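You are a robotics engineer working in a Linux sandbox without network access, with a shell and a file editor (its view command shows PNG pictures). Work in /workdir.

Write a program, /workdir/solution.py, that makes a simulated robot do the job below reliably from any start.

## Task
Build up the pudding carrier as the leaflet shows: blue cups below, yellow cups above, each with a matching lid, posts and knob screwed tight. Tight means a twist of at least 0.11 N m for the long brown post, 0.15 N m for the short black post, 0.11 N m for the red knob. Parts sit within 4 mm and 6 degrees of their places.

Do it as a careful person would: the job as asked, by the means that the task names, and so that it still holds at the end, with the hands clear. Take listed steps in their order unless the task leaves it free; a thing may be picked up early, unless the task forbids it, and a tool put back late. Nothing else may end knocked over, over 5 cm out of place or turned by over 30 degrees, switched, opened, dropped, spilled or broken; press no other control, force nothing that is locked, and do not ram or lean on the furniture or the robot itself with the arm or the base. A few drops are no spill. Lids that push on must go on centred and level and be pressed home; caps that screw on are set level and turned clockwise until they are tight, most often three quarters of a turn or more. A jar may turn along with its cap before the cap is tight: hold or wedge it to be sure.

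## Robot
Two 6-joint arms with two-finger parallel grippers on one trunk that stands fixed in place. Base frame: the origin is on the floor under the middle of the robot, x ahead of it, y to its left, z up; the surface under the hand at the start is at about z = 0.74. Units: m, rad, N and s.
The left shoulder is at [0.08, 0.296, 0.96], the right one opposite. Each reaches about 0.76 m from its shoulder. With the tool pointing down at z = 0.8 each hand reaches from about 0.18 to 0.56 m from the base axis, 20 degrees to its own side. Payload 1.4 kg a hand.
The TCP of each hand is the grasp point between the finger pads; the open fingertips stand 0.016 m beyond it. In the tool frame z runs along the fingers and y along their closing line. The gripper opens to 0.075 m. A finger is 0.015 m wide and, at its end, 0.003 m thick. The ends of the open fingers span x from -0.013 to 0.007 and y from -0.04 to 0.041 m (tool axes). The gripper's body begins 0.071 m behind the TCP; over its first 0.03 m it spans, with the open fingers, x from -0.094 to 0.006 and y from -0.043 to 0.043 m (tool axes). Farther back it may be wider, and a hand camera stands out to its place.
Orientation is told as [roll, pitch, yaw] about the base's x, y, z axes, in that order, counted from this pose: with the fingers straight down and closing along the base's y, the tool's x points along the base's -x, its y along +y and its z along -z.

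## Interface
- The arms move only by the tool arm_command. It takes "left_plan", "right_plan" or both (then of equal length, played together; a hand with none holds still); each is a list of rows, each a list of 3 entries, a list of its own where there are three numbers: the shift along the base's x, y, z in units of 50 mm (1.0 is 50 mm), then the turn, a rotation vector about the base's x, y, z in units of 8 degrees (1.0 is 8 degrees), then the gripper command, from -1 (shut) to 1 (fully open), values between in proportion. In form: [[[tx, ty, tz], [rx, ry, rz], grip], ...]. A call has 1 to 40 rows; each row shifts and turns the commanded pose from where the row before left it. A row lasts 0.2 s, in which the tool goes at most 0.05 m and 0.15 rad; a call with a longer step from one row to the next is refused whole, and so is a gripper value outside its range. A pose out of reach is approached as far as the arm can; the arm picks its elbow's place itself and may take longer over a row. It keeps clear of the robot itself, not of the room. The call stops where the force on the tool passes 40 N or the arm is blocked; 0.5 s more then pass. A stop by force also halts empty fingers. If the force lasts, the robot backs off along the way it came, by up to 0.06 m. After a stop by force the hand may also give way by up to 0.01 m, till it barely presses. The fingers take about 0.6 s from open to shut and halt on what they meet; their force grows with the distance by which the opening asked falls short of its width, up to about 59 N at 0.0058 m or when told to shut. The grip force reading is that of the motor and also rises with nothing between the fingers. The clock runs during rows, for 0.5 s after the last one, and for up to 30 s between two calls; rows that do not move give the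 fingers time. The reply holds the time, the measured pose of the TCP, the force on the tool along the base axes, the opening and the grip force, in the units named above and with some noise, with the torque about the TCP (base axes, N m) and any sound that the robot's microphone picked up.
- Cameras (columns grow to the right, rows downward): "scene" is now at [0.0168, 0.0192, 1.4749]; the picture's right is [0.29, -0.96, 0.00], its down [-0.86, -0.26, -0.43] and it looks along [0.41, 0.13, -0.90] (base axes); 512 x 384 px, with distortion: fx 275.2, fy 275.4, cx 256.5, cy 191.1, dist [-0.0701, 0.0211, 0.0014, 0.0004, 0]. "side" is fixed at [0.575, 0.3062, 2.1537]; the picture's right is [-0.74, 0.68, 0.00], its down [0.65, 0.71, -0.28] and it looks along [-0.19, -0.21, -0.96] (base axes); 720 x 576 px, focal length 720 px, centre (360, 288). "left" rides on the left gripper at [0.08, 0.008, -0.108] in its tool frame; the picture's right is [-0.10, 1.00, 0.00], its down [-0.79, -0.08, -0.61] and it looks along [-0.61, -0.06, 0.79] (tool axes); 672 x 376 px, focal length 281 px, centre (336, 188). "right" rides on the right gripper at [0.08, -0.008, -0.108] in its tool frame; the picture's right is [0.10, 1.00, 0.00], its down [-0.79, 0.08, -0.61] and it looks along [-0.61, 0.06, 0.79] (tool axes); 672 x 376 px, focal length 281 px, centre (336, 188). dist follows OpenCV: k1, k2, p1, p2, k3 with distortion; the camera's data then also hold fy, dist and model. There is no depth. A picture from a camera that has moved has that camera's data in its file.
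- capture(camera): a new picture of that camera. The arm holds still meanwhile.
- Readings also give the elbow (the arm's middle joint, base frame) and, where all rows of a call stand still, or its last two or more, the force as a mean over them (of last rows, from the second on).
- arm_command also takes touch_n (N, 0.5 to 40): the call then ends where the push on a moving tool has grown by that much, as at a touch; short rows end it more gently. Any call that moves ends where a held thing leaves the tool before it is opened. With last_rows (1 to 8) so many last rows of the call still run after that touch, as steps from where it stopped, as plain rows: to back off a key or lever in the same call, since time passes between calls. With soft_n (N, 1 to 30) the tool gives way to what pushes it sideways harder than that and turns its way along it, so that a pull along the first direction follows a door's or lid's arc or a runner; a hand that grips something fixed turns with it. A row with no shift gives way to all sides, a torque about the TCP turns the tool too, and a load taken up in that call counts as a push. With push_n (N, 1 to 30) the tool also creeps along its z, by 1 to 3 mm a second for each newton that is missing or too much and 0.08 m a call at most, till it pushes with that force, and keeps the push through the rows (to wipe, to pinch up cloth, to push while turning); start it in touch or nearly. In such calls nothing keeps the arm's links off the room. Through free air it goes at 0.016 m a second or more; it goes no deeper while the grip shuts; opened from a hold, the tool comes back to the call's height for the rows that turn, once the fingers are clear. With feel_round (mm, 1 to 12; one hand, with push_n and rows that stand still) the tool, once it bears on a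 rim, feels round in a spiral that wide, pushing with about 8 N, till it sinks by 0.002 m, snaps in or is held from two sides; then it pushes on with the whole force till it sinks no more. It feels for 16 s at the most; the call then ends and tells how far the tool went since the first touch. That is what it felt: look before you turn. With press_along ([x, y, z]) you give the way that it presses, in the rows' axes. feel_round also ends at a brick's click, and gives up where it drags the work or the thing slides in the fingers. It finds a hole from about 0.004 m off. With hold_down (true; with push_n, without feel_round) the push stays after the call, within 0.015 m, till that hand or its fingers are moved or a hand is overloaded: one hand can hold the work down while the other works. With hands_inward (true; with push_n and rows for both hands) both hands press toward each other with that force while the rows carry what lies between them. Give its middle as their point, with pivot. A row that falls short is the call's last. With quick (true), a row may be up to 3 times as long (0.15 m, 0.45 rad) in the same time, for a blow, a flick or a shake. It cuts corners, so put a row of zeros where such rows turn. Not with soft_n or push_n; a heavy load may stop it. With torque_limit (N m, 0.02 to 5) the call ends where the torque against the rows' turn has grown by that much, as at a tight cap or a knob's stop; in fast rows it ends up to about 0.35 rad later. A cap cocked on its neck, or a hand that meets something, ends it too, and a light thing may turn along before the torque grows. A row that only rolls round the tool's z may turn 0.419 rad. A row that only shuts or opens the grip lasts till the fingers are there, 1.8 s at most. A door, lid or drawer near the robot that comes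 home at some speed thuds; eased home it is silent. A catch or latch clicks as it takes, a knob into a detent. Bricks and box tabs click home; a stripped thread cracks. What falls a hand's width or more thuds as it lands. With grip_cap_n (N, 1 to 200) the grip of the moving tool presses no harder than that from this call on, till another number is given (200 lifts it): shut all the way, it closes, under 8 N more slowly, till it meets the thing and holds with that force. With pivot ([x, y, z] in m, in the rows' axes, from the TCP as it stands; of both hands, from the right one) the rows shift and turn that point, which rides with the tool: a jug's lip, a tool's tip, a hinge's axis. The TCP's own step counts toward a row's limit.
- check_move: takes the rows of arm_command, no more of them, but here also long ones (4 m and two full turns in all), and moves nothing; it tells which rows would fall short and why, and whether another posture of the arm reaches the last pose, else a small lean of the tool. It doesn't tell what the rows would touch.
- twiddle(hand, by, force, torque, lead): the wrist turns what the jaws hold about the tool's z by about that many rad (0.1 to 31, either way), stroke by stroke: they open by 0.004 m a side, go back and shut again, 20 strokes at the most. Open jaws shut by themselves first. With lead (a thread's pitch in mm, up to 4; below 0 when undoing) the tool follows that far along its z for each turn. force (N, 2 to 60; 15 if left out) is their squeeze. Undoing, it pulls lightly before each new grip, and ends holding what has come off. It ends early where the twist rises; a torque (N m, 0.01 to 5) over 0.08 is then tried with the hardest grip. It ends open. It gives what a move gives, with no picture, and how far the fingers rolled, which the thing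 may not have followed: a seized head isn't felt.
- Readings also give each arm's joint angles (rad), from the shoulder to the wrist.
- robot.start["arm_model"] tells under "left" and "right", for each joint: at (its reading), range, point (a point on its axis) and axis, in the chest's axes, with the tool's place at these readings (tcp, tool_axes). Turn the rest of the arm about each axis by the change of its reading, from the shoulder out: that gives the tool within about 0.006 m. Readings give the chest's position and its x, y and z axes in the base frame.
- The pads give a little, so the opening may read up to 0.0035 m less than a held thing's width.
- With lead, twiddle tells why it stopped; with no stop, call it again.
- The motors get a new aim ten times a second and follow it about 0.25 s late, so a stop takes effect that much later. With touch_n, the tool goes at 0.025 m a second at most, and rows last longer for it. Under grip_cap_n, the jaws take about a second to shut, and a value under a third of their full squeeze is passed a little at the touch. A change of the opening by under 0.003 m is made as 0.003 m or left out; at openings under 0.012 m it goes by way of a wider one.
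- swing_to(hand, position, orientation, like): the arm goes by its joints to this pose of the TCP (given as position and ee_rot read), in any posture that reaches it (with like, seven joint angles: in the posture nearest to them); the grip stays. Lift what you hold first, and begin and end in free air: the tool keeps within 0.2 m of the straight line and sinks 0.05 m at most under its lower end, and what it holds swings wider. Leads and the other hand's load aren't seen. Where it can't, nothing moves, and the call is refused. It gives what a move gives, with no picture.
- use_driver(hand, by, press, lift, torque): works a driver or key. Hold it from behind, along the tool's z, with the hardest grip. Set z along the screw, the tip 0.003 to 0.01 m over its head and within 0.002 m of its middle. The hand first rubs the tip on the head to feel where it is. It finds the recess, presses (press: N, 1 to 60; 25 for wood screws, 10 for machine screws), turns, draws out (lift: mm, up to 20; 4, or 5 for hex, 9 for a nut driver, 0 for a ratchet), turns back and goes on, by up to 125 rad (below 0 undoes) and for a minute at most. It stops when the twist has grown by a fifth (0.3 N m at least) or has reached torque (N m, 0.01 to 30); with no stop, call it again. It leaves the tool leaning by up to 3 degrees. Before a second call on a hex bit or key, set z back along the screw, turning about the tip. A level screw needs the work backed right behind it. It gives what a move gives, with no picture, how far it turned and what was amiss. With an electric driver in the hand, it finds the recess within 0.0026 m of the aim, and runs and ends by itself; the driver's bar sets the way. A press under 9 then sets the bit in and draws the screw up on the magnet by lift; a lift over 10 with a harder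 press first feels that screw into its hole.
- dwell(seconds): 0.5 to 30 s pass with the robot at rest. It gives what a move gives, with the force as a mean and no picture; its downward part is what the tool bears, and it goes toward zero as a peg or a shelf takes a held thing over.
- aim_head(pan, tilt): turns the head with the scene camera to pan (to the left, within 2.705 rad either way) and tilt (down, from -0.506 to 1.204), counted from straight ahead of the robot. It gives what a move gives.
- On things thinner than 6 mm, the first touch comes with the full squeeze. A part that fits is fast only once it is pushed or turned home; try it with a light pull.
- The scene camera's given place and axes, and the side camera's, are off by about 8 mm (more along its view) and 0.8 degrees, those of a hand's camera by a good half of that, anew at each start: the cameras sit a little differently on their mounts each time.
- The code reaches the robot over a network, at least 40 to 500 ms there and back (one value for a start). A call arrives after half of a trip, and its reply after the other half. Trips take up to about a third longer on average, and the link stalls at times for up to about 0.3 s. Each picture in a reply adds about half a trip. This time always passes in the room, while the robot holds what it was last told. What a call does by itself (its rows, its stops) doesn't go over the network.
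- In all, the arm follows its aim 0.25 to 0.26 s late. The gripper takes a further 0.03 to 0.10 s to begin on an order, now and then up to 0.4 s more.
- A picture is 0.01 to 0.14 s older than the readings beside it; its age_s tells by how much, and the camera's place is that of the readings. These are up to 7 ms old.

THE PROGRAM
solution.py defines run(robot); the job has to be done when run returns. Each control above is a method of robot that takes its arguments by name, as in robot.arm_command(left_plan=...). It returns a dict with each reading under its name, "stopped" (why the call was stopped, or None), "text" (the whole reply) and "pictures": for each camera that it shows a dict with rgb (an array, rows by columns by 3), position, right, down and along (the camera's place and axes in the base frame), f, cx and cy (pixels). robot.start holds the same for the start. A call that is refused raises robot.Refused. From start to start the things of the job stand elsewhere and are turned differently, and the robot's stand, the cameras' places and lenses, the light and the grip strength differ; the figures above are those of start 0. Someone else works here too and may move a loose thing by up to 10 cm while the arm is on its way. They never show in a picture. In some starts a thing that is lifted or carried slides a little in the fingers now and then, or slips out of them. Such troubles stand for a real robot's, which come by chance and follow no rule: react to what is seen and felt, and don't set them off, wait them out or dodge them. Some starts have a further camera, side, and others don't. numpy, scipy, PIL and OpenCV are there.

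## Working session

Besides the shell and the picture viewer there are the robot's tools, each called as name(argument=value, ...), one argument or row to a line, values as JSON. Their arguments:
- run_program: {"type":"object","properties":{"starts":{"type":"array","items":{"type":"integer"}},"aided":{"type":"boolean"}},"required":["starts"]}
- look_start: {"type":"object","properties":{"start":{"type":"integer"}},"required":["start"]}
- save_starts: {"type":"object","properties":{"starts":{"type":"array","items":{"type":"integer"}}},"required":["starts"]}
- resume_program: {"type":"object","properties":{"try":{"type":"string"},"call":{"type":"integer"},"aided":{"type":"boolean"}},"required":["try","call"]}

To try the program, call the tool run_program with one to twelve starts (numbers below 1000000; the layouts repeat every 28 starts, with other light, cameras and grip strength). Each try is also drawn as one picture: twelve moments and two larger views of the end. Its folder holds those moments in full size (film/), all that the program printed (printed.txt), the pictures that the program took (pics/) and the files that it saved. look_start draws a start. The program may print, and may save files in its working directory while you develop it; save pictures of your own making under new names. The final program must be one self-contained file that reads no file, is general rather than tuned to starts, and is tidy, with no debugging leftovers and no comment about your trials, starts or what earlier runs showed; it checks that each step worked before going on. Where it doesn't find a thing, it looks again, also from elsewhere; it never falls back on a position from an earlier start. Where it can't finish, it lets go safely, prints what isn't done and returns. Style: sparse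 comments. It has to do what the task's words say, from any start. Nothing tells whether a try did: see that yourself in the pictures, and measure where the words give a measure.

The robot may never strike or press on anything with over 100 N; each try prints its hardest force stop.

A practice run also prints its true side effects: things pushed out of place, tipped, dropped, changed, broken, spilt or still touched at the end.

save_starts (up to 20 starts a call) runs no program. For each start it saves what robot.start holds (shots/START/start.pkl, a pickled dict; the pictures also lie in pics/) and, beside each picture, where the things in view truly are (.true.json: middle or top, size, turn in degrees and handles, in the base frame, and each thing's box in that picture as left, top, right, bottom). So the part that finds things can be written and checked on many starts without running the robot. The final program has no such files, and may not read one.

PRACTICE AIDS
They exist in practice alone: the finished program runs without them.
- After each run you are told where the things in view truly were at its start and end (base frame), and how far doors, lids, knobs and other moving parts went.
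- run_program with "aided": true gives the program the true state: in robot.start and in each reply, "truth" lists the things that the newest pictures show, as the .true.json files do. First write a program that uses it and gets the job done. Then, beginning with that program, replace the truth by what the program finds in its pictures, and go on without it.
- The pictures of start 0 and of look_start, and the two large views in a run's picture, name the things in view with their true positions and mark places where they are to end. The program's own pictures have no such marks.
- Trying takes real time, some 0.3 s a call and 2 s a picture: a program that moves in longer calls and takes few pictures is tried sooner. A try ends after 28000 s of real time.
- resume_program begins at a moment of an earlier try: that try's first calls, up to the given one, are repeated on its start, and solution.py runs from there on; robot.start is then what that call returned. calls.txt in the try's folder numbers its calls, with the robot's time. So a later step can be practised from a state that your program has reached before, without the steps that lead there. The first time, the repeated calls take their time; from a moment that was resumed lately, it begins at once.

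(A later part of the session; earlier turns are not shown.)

```bash
cd /workdir; ls; wc -l src/*.py
```

```text
crop.py
ed.py
lib0.py
mont.py
pics
runs
shots
solution.py
src
start0
t.py
t_cal.py
t_cal2.py
t_cal3.py
t_cal3h.py
t_cal4.py
t_col.py
t_fing.py
t_fit.py
t_fr.py
t_hand.py
t_kin.py
t_p1.py
t_shapefit.py
t_shapes.py
t_v1.py
t_v2.py
t_v3.py
t_w1.py
t_w2.py
tools_dump.py
tools_dump2.py
v
   80 src/body.py
   26 src/devlog.py
   26 src/devview.py
   28 src/exp0.py
  201 src/geo.py
  130 src/geo_old.py
  154 src/kin.py
  113 src/move.py
   52 src/parts.py
  274 src/plan.py
  177 src/see.py
   94 src/see0.py
  434 src/world.py
 1789 total
```

```bash
cd /workdir/src; cat kin.py geo.py parts.py body.py
```

```text
import itertools

import numpy as np
import cv2
from scipy.spatial.transform import Rotation

SIDE = {"left": 1.0, "right": -1.0}
UP = np.array([0.0, 0.0, 1.0])
TOOL_DOWN = np.diag([-1.0, 1.0, -1.0])
SHOULDER_Z, SHOULDER_OUT = 0.96, 0.02
UPPER_ARM, FOREARM, ELBOW_BEND, WRIST = 0.264, 0.2522, 0.2402, 0.074
TCP_OFFSET = np.array([0.044, 0.0, 0.1663])
Q_LOW = np.array([-2.5, -1.536, 0.2402, -1.536, -1.536, -2.059])
Q_HIGH = np.array([2.5, 2.059, 3.054, 1.536, 1.536, 2.059])


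def unit(v):
    v = np.asarray(v, float)
    return v / np.maximum(np.linalg.norm(v, axis=-1, keepdims=True), 1e-12)


def rot(axis, angle):
    angle = np.asarray(angle, float)
    c, s = np.cos(angle), np.sin(angle)
    i, j = (axis + 1) % 3, (axis + 2) % 3
    R = np.zeros(angle.shape + (3, 3))
    R[..., axis, axis] = 1
    R[..., i, i], R[..., j, j], R[..., j, i], R[..., i, j] = c, c, s, -s
    return R


def exp_rot(w):
    return cv2.Rodrigues(np.asarray(w, float))[0]


def log_rot(R):
    return Rotation.from_matrix(R).as_rotvec()


def pose(R=None, p=(0, 0, 0)):
    R = np.eye(3) if R is None else np.asarray(R)
    T = np.zeros(R.shape[:-2] + (4, 4))
    T[..., :3, :3], T[..., :3, 3], T[..., 3, 3] = R, p, 1
    return T


def inv(T):
    R = np.swapaxes(T[..., :3, :3], -1, -2)
    return pose(R, -np.einsum("...ij,...j->...i", R, T[..., :3, 3]))


def apply(T, X):
    return np.asarray(X) @ np.swapaxes(T[..., :3, :3], -1, -2) + (T[..., None, :3, 3] if T.ndim > 2 else T[:3, 3])


def shifted(T, d):
    T = T.copy()
    T[..., :3, 3] += d
    return T


def nudged(T, d):
    """T moved by the shift d[:3] and the turn d[3:], both in its own axes."""
    return T @ pose(exp_rot(d[3:]), d[:3])


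def between(A, B):
    D = inv(A) @ B
    return np.r_[D[:3, 3], log_rot(D[:3, :3])]


def adjoint(T):
    R = T[:3, :3]
    return np.block([[R, np.cross(T[:3, 3], R.T).T], [np.zeros((3, 3)), R]])


def rigid(columns, p):
    U, _, V = np.linalg.svd(np.transpose(columns))
    return pose(U @ V, p)


def chain(hand, q):
    """Joint points, joint axes and tool pose for joint angles q (..., 6)."""
    q = np.asarray(q, float)
    Z = rot(2, q[..., 0])
    out, across = Z[..., 0], Z[..., 1]

    def link(angle):
        return np.sin(angle)[..., None] * out + np.cos(angle)[..., None] * UP

    pitch = q[..., 1] + q[..., 2] + q[..., 3]
    root = np.array([0.06, 0.3 * SIDE[hand], SHOULDER_Z]) + 0 * out
    shoulder = root + SHOULDER_OUT * out
    elbow = shoulder + UPPER_ARM * link(q[..., 1])
    wrist = elbow + FOREARM * link(q[..., 1] + q[..., 2] - ELBOW_BEND)
    cross = wrist + WRIST * link(pitch)
    A = Z @ rot(1, pitch - np.pi)
    B = A @ rot(0, q[..., 4])
    R = B @ rot(2, q[..., 5]) @ TOOL_DOWN
    points = np.stack([root, shoulder, elbow, wrist, cross, cross], -2)
    axes = np.stack([Z[..., 2], across, across, across, A[..., 0], B[..., 2]], -2)
    return points, axes, pose(R, cross + R @ TCP_OFFSET)


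def fk(hand, q):
    return chain(hand, q)[2]


def jacobian(hand, q):
    points, axes, T = chain(hand, q)
    return np.swapaxes(np.concatenate([np.cross(axes, T[..., None, :3, 3] - points), axes], -1), -1, -2)


def ik(hand, T, error=0):
    """Joint readings for tool poses T and the least room (rad) to a joint limit; below 0 is out of reach."""
    R = T[..., :3, :3]
    cross = T[..., :3, 3] - R @ TCP_OFFSET - np.array([0.06, 0.3 * SIDE[hand], SHOULDER_Z])
    q1 = np.arctan2(cross[..., 1], cross[..., 0])
    M = rot(2, -q1) @ R @ TOOL_DOWN
    q5 = -np.arcsin(np.clip(M[..., 1, 2], -1, 1))
    pitch = np.arctan2(M[..., 0, 2], M[..., 2, 2]) + np.pi
    q6 = np.arctan2(M[..., 1, 0], M[..., 1, 1])
    r = np.hypot(cross[..., 0], cross[..., 1]) - SHOULDER_OUT - WRIST * np.sin(pitch)
    z = cross[..., 2] - WRIST * np.cos(pitch)
    c = (r * r + z * z - UPPER_ARM ** 2 - FOREARM ** 2) / (2 * UPPER_ARM * FOREARM)
    bend = np.arccos(np.clip(c, -1, 1))
    q2 = np.arctan2(r, z) - np.arctan2(FOREARM * np.sin(bend), UPPER_ARM + FOREARM * np.cos(bend))
    q = np.stack([q1, q2, bend + ELBOW_BEND, pitch - q2 - bend - ELBOW_BEND, q5, q6], -1) - error
    room = np.minimum(q - Q_LOW, Q_HIGH - q).min(-1) - np.maximum(c - 1, 0)
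    return q, room


def read_pose(reply, hand):
    R = Rotation.from_euler("xyz", reply[hand + "_ee_rot"]).as_matrix() @ TOOL_DOWN
    return pose(R, reply[hand + "_position"])


def line(A, B, count):
    turn = log_rot(B[:3, :3] @ A[:3, :3].T)
    return np.array([pose(exp_rot(turn * t) @ A[:3, :3], A[:3, 3] + (B - A)[:3, 3] * t) for t in np.linspace(0, 1, count)])


def swung(T, point, angles):
    """T turned about the upright through a point."""
    return pose(None, point) @ pose(rot(2, angles)) @ shifted(T, -np.asarray(point))


def backed(T, distance):
    return T @ pose(None, (0, 0, -distance))


def tool_pose(p, yaw=0.0, tilt=0.0):
    """Fingers level; tilt above 0 points them toward the heading yaw, with the camera underneath."""
    return pose(rot(2, yaw) @ rot(1, -np.asarray(tilt, float)) @ TOOL_DOWN, p)
from kin import *
from scipy.spatial import ConvexHull
from scipy.spatial.distance import cdist

NOTHING, BLUE, YELLOW, WHITE, PUDDING, BROWN, BLACK, RED, STEEL, DARK = range(10)


class Shape:
    """Turned solids, each a centre and a profile of (r, z, paint) in mm that runs from below outward and up."""

    CELL, RIM = 0.0005, 0.06

    def __init__(self, *solids):
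        rows, self.corners, self.solids = [], [], solids
        for (x, y), profile in solids:
            first = len(rows)
            for a, b in zip(profile, profile[1:]):
                rows.append([x, y, a[0], a[1], b[0], b[1], a[2]])
            self.corners += [(max(i - 1, first), i, 0) for i in range(first, len(rows)) if rows[i][2] > 0]
            if rows[-1][4] > 0:
                self.corners.append((len(rows) - 1, len(rows) - 1, 1))
        rows = np.array(rows, float)
        self.centre, self.a, self.b = rows[:, :2] / 1000, rows[:, 2:4] / 1000, rows[:, 4:6] / 1000
        self.paint = rows[:, 6].astype(int)
        self.normal = unit((self.b - self.a)[:, ::-1] * [1, -1])
        self.height = self.a[:, 1].max()
        self.radius = self.a[:, 0].max()
        self.middle = np.array([0, 0, self.height / 2])
        self.reach = np.hypot(self.radius, self.height / 2)
        self.fields = None

    def lowest(self, tilt):
        """Height of the lowest point over the origin when the axis leans by tilt."""
        return (self.a[:, 1] * np.cos(tilt) - self.a[:, 0] * abs(np.sin(tilt))).min()

    def distance(self, X):
        """Signed distance of points given in the shape's own frame."""
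        if self.fields is None:
            self.fields = []
            for centre, profile in self.solids:
                outline = (np.array(profile)[:, :2] / 1000 + [0, self.RIM]) / self.CELL
                solid = np.zeros((outline.max(0) + self.RIM / self.CELL).astype(int)[::-1], np.uint8)
                cv2.fillPoly(solid, [np.round(outline).astype(np.int32)], 1)
                outer, inner = (cv2.distanceTransform(m, cv2.DIST_L2, cv2.DIST_MASK_PRECISE) for m in (1 - solid, solid))
                self.fields.append((np.array(centre) / 1000, (outer - inner) * self.CELL))
        least = np.inf
        for (x, y), field in self.fields:
            r, z = np.hypot(X[..., 0] - x, X[..., 1] - y) / self.CELL, (X[..., 2] + self.RIM) / self.CELL
            i, j = np.clip(z + 0.5, 0, field.shape[0] - 1).astype(int), np.minimum(r + 0.5, field.shape[1] - 1).astype(int)
            least = np.minimum(least, field[i, j] + np.maximum(np.hypot(z - i, r - j) - 1, 0) * self.CELL * 0.7)
        return least

    def skin(self, step):
        """Points all over the surface."""
        out = []
        for centre, a, b in zip(self.centre, self.a, self.b):
            for r, z in np.linspace(a, b, int(np.linalg.norm(b - a) / step) + 1, endpoint=False):
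                t = np.linspace(0, 2 * np.pi, int(2 * np.pi * r / step) + 1, endpoint=False)
                out.append(np.c_[centre[0] + r * np.cos(t), centre[1] + r * np.sin(t), z + 0 * t])
        out = np.concatenate(out)
        return out[np.unique(np.round(out / (0.6 * step)), axis=0, return_index=True)[1]]

    def cast(self, eye, rays):
        """Depth and paint of the first hit of each ray, in the shape's own frame."""
        ox, oy = (eye[:2] - self.centre).T
        dx, dy, dz = rays[:, :1], rays[:, 1:2], rays[:, 2:]
        nr, nz = self.normal.T
        k0 = nr * self.a[:, 0] + nz * (self.a[:, 1] - eye[2])
        k1 = -nz * dz
        A = nr ** 2 * (dx * dx + dy * dy) - k1 * k1
        B = nr ** 2 * (ox * dx + oy * dy) - k0 * k1
        C = nr ** 2 * (ox * ox + oy * oy) - k0 * k0
        with np.errstate(all="ignore"):
            t = np.where(nr == 0, -k0 / k1, (-B - np.sign(nr) * np.sqrt(B * B - A * C)) / A)
            r, z = np.sqrt((ox + t * dx) ** 2 + (oy + t * dy) ** 2) - self.a[:, 0], eye[2] + t * dz - self.a[:, 1]
            run = self.b - self.a
            along = (r * run[:, 0] + z * run[:, 1]) / (run ** 2).sum(1)
            t = np.where((t > 0) & (along >= 0) & (along <= 1) & (np.abs(r * nr + z * nz) < 1e-5), t, np.inf)
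        first = t.argmin(1)
        depth = t[np.arange(len(t)), first]
        return depth, np.where(np.isfinite(depth), self.paint[first], NOTHING)

    def contours(self, eye, step):
        """Rows of point, tangent and place in the profile, on the outline and the borders between paints."""
        e = eye[:2] - self.centre
        rho, toward = np.linalg.norm(e, axis=1) + 1e-9, np.arctan2(e[:, 1], e[:, 0])
        nr, nz = self.normal.T
        lean = nz * (eye[2] - self.a[:, 1]) - nr * self.a[:, 0]
        out = []
        for i, j, end in self.corners:
            r, z = (self.b if end else self.a)[j]
            n = int(min(max(2 * np.pi * r / step, 12), 150))
            t = np.arange(n) * 2 * np.pi / n
            near, far = (nr[k] * rho[k] * np.cos(t) + lean[k] > 0 for k in (i, j))
            t = t[near | far if i == j or self.paint[i] != self.paint[j] else near != far] + toward[j]
            c, s, zero = np.cos(t), np.sin(t), 0 * t
            out.append([self.centre[j, 0] + r * c, self.centre[j, 1] + r * s, z + zero, -s, c, zero, j + 0.999 * end + zero])
        for j in np.flatnonzero(np.abs(lean) < np.abs(nr) * rho):
            run = self.b[j] - self.a[j]
            n = int(np.hypot(*run) / step + 0.7)
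            along = (np.arange(n) + 0.5) / max(n, 1)
            (r, z), (dr, dz) = (self.a[j] + along[:, None] * run).T, unit(run)
            for side in (-1, 1):
                t = toward[j] + side * np.arccos(-lean[j] / (nr[j] * rho[j])) + 0 * r
                c, s = np.cos(t), np.sin(t)
                out.append([self.centre[j, 0] + r * c, self.centre[j, 1] + r * s, z, dr * c, dr * s, dz + 0 * r, j + along])
        return np.concatenate(out, 1).T


class Block:
    """The convex hull of some points."""

    def __init__(self, points):
        self.points = np.array(points, float)
        self.planes = np.unique(ConvexHull(self.points).equations.round(5), axis=0).astype(np.float32)

    def cast(self, eye, rays):
        slope = rays.astype(np.float32) @ self.planes[:, :3].T
        with np.errstate(all="ignore"):
            t = -(self.planes[:, :3] @ eye + self.planes[:, 3]).astype(np.float32) / slope
        enter, leave = np.where(slope < 0, t, 0).max(-1), np.where(slope >= 0, t, np.inf).min(-1)
        return np.where((enter < leave) & (enter > 0), enter, np.inf)


def box(*spans):
    return np.array(list(itertools.product(*spans)), float)


def rod(a, b, radius):
    """Corners of an eight-sided rod from a to b."""
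    across = np.linalg.svd([np.subtract(b, a)])[2][1:]
    t = np.arange(8) * np.pi / 4
    ring = 1.05 * radius * np.c_[np.cos(t), np.sin(t)] @ across
    return np.r_[ring + a, ring + b]


def box_distance(X, low, high):
    d = np.maximum(low - X, X - high)
    return np.linalg.norm(np.maximum(d, 0), axis=-1) + np.minimum(d.max(-1), 0)


class Lens:
    def __init__(self, picture):
        self.f = np.array([picture["f"], picture.get("fy", picture["f"])])
        self.c = np.array([picture["cx"], picture["cy"]]) - 0.5
        self.dist = np.array(picture.get("dist", np.zeros(5)), float)
        self.size = np.array(picture["rgb"].shape[1::-1])
        self.grid = self.rays(np.stack(np.meshgrid(*map(np.arange, self.size)), -1)).astype(np.float32)

    def warp(self, p):
        k1, k2, p1, p2, k3 = self.dist
        x, y = p[..., 0], p[..., 1]
        r2 = np.minimum(x * x + y * y, 3)
        s = 1 + r2 * (k1 + r2 * (k2 + r2 * k3))
        return np.stack([x * s + 2 * p1 * x * y + p2 * (r2 + 2 * x * x), y * s + p1 * (r2 + 2 * y * y) + 2 * p2 * x * y], -1)

    def pixels(self, X):
        p = X[..., :2] / np.maximum(X[..., 2:], 1e-3)
        return (self.warp(p) if self.dist.any() else p) * self.f + self.c

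    def rays(self, uv):
        p = seen = (np.asarray(uv, float) - self.c) / self.f
        for _ in range(6 if self.dist.any() else 0):
            p = p + seen - self.warp(p)
        return np.concatenate([p, np.ones_like(p[..., :1])], -1)

    def inside(self, uv, margin=3):
        return ((uv >= margin) & (uv <= self.size - 1 - margin)).all(-1)

    def window(self, X, margin=1):
        """The rows and columns of the picture that hold the camera points X."""
        uv = self.pixels(X)
        low, high = (np.clip(c, 0, self.size).astype(int) for c in (uv.min(0) - margin, uv.max(0) + margin + 1))
        return slice(low[1], high[1]), slice(low[0], high[0])


def given_camera(picture):
    return rigid([picture["right"], picture["down"], picture["along"]], picture["position"])


def cast_all(items, rays):
    """Depth, paint and owner along camera rays; items are (shape, pose in the camera's frame)."""
    depth, paint, owner = np.full(len(rays), np.inf), np.zeros(len(rays), int), np.full(len(rays), -1)
    directions = unit(rays)
    for k, (shape, T) in enumerate(items):
        middle = T[:3, :3] @ shape.middle + T[:3, 3]
        ahead = directions @ middle
        near = np.flatnonzero((middle @ middle - ahead ** 2 < shape.reach ** 2) & (ahead > -shape.reach))
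        if len(near):
            d, p = shape.cast(-T[:3, :3].T @ T[:3, 3], rays[near] @ T[:3, :3])
            nearer = d < depth[near]
            near = near[nearer]
            depth[near], paint[near], owner[near] = d[nearer], p[nearer], k
    return depth, paint, owner


def sample(image, uv, how=cv2.INTER_LINEAR):
    uv = np.asarray(uv, np.float32)
    flat = uv.reshape(-1, uv.shape[-2], 2) if uv.ndim > 2 else uv[None]
    out = cv2.remap(image, flat[..., 0], flat[..., 1], how, borderMode=cv2.BORDER_REPLICATE)
    return out.reshape(uv.shape[:-1] + image.shape[2:])
from geo import *

TABLE, BOARD, BASE_TOP = 0.74, 0.754, 0.768
RING_CENTRES = [53.9 * np.array([np.cos(a), np.sin(a)]) for a in np.radians([180, 60, -60])]


def turned(*runs):
    """A solid about the shape's axis, from runs of a paint followed by profile points."""
    return (0, 0), [(r, z, run[0]) for run in runs for r, z in run[1:]]


def rings(paint, z, height):
    return [(c, [(30.35, z, paint), (30.35, z + height, paint), (27.8, z + height, paint), (26, z, paint)]) for c in RING_CENTRES]


def cup(paint):
    return Shape(turned([paint, (0, 0), (22, 0), (24.7, 6), (27, 14), (27.4, 41), (26.7, 42), (24.7, 42), (24, 41)],
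                        [PUDDING, (23.8, 33), (0, 33)]))


def lid(paint):
    return Shape(turned([paint, (0, 0), (18, 0), (22, 6), (27.4, 6), (27.4, 8.2), (5.7, 13), (5.7, 15.3), (7.9, 16.3), (7.9, 24.5), (6.4, 26), (0, 26)]))


BASE = Shape(turned([NOTHING, (0, 0), (80, 0)], [BLUE, (80, 11.4), (88.5, 11.4), (88.5, 14)], [WHITE, (86.8, 14)],
                    [STEEL, (3, 14), (3, 24), (1.5, 26), (0, 26)]), *rings(BLUE, 14, 6.5))
TIER = Shape(turned([YELLOW, (0, 0), (88, 0), (88, 3)], [WHITE, (87.6, 3), (13, 3), (13, 20)], [NOTHING, (3.5, 20), (3.5, 5), (0, 5)]),
             *rings(YELLOW, 3, 6))
LONG_POST = Shape(turned([BROWN, (0, 0), (14, 0), (14, 5), (9, 11.7), (9, 46), (12.4, 50), (12.4, 72)], [STEEL, (3, 72), (3, 102), (1.5, 104), (0, 104)]))
SHORT_POST = Shape(turned([BLACK, (0, 0), (14, 0), (14, 5), (9, 12), (9, 38), (11, 42), (11, 64)], [STEEL, (3, 64), (3, 74), (1.5, 76), (0, 76)]))
KNOB = Shape(turned([RED, (0, 0), (12, 0), (12, 8), (17.6, 11.5), (17.7, 23), (16.3, 25.6), (0, 25.6)]))


class Kind:
    """leans: how its axis may lean (degrees) on a flat top; perches: how else it may be found, as across an edge;
    grips: (height, width) in mm where it may be held; force: how hard; folds: its symmetry, 0 if it is round."""

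    def __init__(self, name, shape, paint, count, leans, perches, grips, force, folds=0):
        self.name, self.shape, self.paint, self.count, self.force, self.folds = name, shape, paint, count, force, folds
        self.leans, self.rests, self.grips = np.radians(leans), np.radians(leans + perches), np.array(grips) / 1000


KINDS = {kind.name: kind for kind in [
    Kind("base", BASE, WHITE, 1, [0], [], [], 0, 3),
    Kind("tier", TIER, WHITE, 1, [0], [], [(14, 26)], 35, 3),
    Kind("long post", LONG_POST, BROWN, 1, [0, 91], [78, 104], [(61, 25)], 25),
    Kind("short post", SHORT_POST, BLACK, 1, [0, 93], [80, 108], [(53, 22)], 25),
    Kind("knob", KNOB, RED, 1, [0, 63], [180], [(17, 35.5)], 20),
    Kind("blue cup", cup(BLUE), BLUE, 3, [0, 88], [27, 180], [(29, 55)], 20),
    Kind("yellow cup", cup(YELLOW), YELLOW, 3, [0, 88], [27, 180], [(29, 55)], 20),
    Kind("blue lid", lid(BLUE), BLUE, 3, [0], [36, 145], [(21, 16)], 15),
    Kind("yellow lid", lid(YELLOW), YELLOW, 3, [0], [36, 145], [(21, 16)], 15)]}
from parts import *

# A finger in the tool frame (mm): z, the pad's back edge in x, the finger's thickness.
FINGER = np.array([(16, -4, 2.4), (10, -9.9, 3.4), (2, -17.7, 4.6), (-6, -23.6, 5.8), (-10, -26.5, 6.4), (-18, -32.4, 9.3),
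                   (-26, -38.3, 12.6), (-34, -44.2, 15.8), (-44, -60, 21), (-56, -98, 29)])
FINGER_FRONT, TOE = 7.0, 0.02
LINK_RADII = 0.05, 0.04, 0.042


def camera_mount(hand):
    s = SIDE[hand]
    return rigid([(-0.0975 * s, 0.9952, 0), (-0.7871, -0.0772 * s, -0.612), (-0.609, -0.0596 * s, 0.7909)],
                 (0.0798, 0.0077 * s, -0.1082 if s > 0 else -0.1071))


def finger_corners(rows, side):
    return np.array([(x, side * (TOE * (16 - z) + y), z) for z, back, thick in rows
                     for x, y in ((back, 0), (back, 0.7 * thick), (FINGER_FRONT, 0), (FINGER_FRONT, thick))]) / 1000


FINGER_BLOCKS = [(side, Block(finger_corners(FINGER[rows], side)))
                 for side in (-1, 1) for rows in ([0, 2, 4], [4, 7], [7, 8], [8, 9])]
HAND_BLOCKS = [Block(points / 1000) for points in (
    box((-100, 9), (-50, 50), (-88, -68)), box((-8, 9), (-50, 50), (-68, -53)), rod((-44, 0, -88), (-44, 0, -215), 31),
    box((-15, 75), (-10, 10), (-128, -116)), box((71, 101), (-22, 22), (-137, -106)))]


def hand_blocks(T, width):
    fingers = [(block, T @ pose(None, (0, side * width / 2, 0))) for side, block in FINGER_BLOCKS]
    return fingers + [(block, T) for block in HAND_BLOCKS]


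def finger_outline(width):
    """Points, tangents and inward directions along those edges of the fingers that their own camera sees."""
    z, back, thick = FINGER[:8].T
    lines = [(np.c_[back, 0 * z, z][:7], (1, 0, 0)), (np.c_[FINGER_FRONT + 0 * z, thick, z], (0, -1, 0)),
             (np.array([(5.5, 0.3, 16.1), (-2.5, 0, 16.1)]), (0, 0, -1))]
    out = []
    for side, (line, inward) in itertools.product((-1, 1), lines):
        line = (line / 1000 + np.outer(width / 2 + TOE * (0.016 - line[:, 2] / 1000), (0, 1, 0))) * (1, side, 1)
        for a, b in zip(line, line[1:]):
            out += [[a + (b - a) * t, unit(b - a), np.multiply(inward, (1, side, 1))] for t in (0.2, 0.4, 0.6, 0.8)]
    return np.swapaxes(out, 0, 1)


def hand_balls():
    """Rows of centre, radius and the finger that the ball moves with (0 for none), which fill the hand."""
    balls = []
    for z in (14.5, 9, 3, -4, -12, -21, -31, -42, -56):
        back, thick = (np.interp(-z, -FINGER[:, 0], FINGER[:, k]) for k in (1, 2))
        r = thick / 2 + 0.3
        for x in np.linspace(back + r, FINGER_FRONT - r, int((FINGER_FRONT - back) / max(7, 1.8 * r)) + 2):
            balls += [(x, side * (TOE * (16 - z) + thick / 2), z, r, side) for side in (-1, 1)]
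    balls += [(x, y, -69, 22, 0) for x in (-81, -57, -33, -10) for y in (-33, 0, 33)]
    balls += [(-44, 0, z, 34, 0) for z in (-105, -140, -175, -205)] + [(-84, 0, -97, 20, 0)]
    balls += [(x, 0, -122, 12, 0) for x in (5, 25, 45, 62)] + [(86, y, -121, 21, 0) for y in (-8, 8)]
    return np.array(balls) / (1000, 1000, 1000, 1000, 1)


HAND_BALLS = hand_balls()
LINK_STEPS = np.linspace(0, 1, 6)[:, None]


def link_ends(hand, q):
    points, axes, _ = chain(hand, q)
    return [points[..., k, :] for k in (1, 2, 3)] + [points[..., 4, :] + 0.03 * unit(points[..., 4, :] - points[..., 3, :])]


def link_balls(hand, q):
    ends = [p[..., None, :] for p in link_ends(hand, q)]
    centres = np.concatenate([a + (b - a) * LINK_STEPS for a, b in zip(ends, ends[1:])], -2)
    return centres, np.repeat(LINK_RADII, len(LINK_STEPS))


def gravity_torques(hand, q):
    points, axes, T = chain(hand, q)
    centres = np.r_[(points[1:4] + points[2:5]) / 2, [points[4] + 0.06 * T[:3, 2]]]
    weights = np.outer([1.4, 1.0, 0.5, 0.9], -9.81 * UP)
    carried = np.array([1, 2, 3, 5]) >= np.arange(6)[:, None]
    return (np.einsum("jkc,jc->jk", np.cross(centres - points[:, None], weights), axes) * carried).sum(1)
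```

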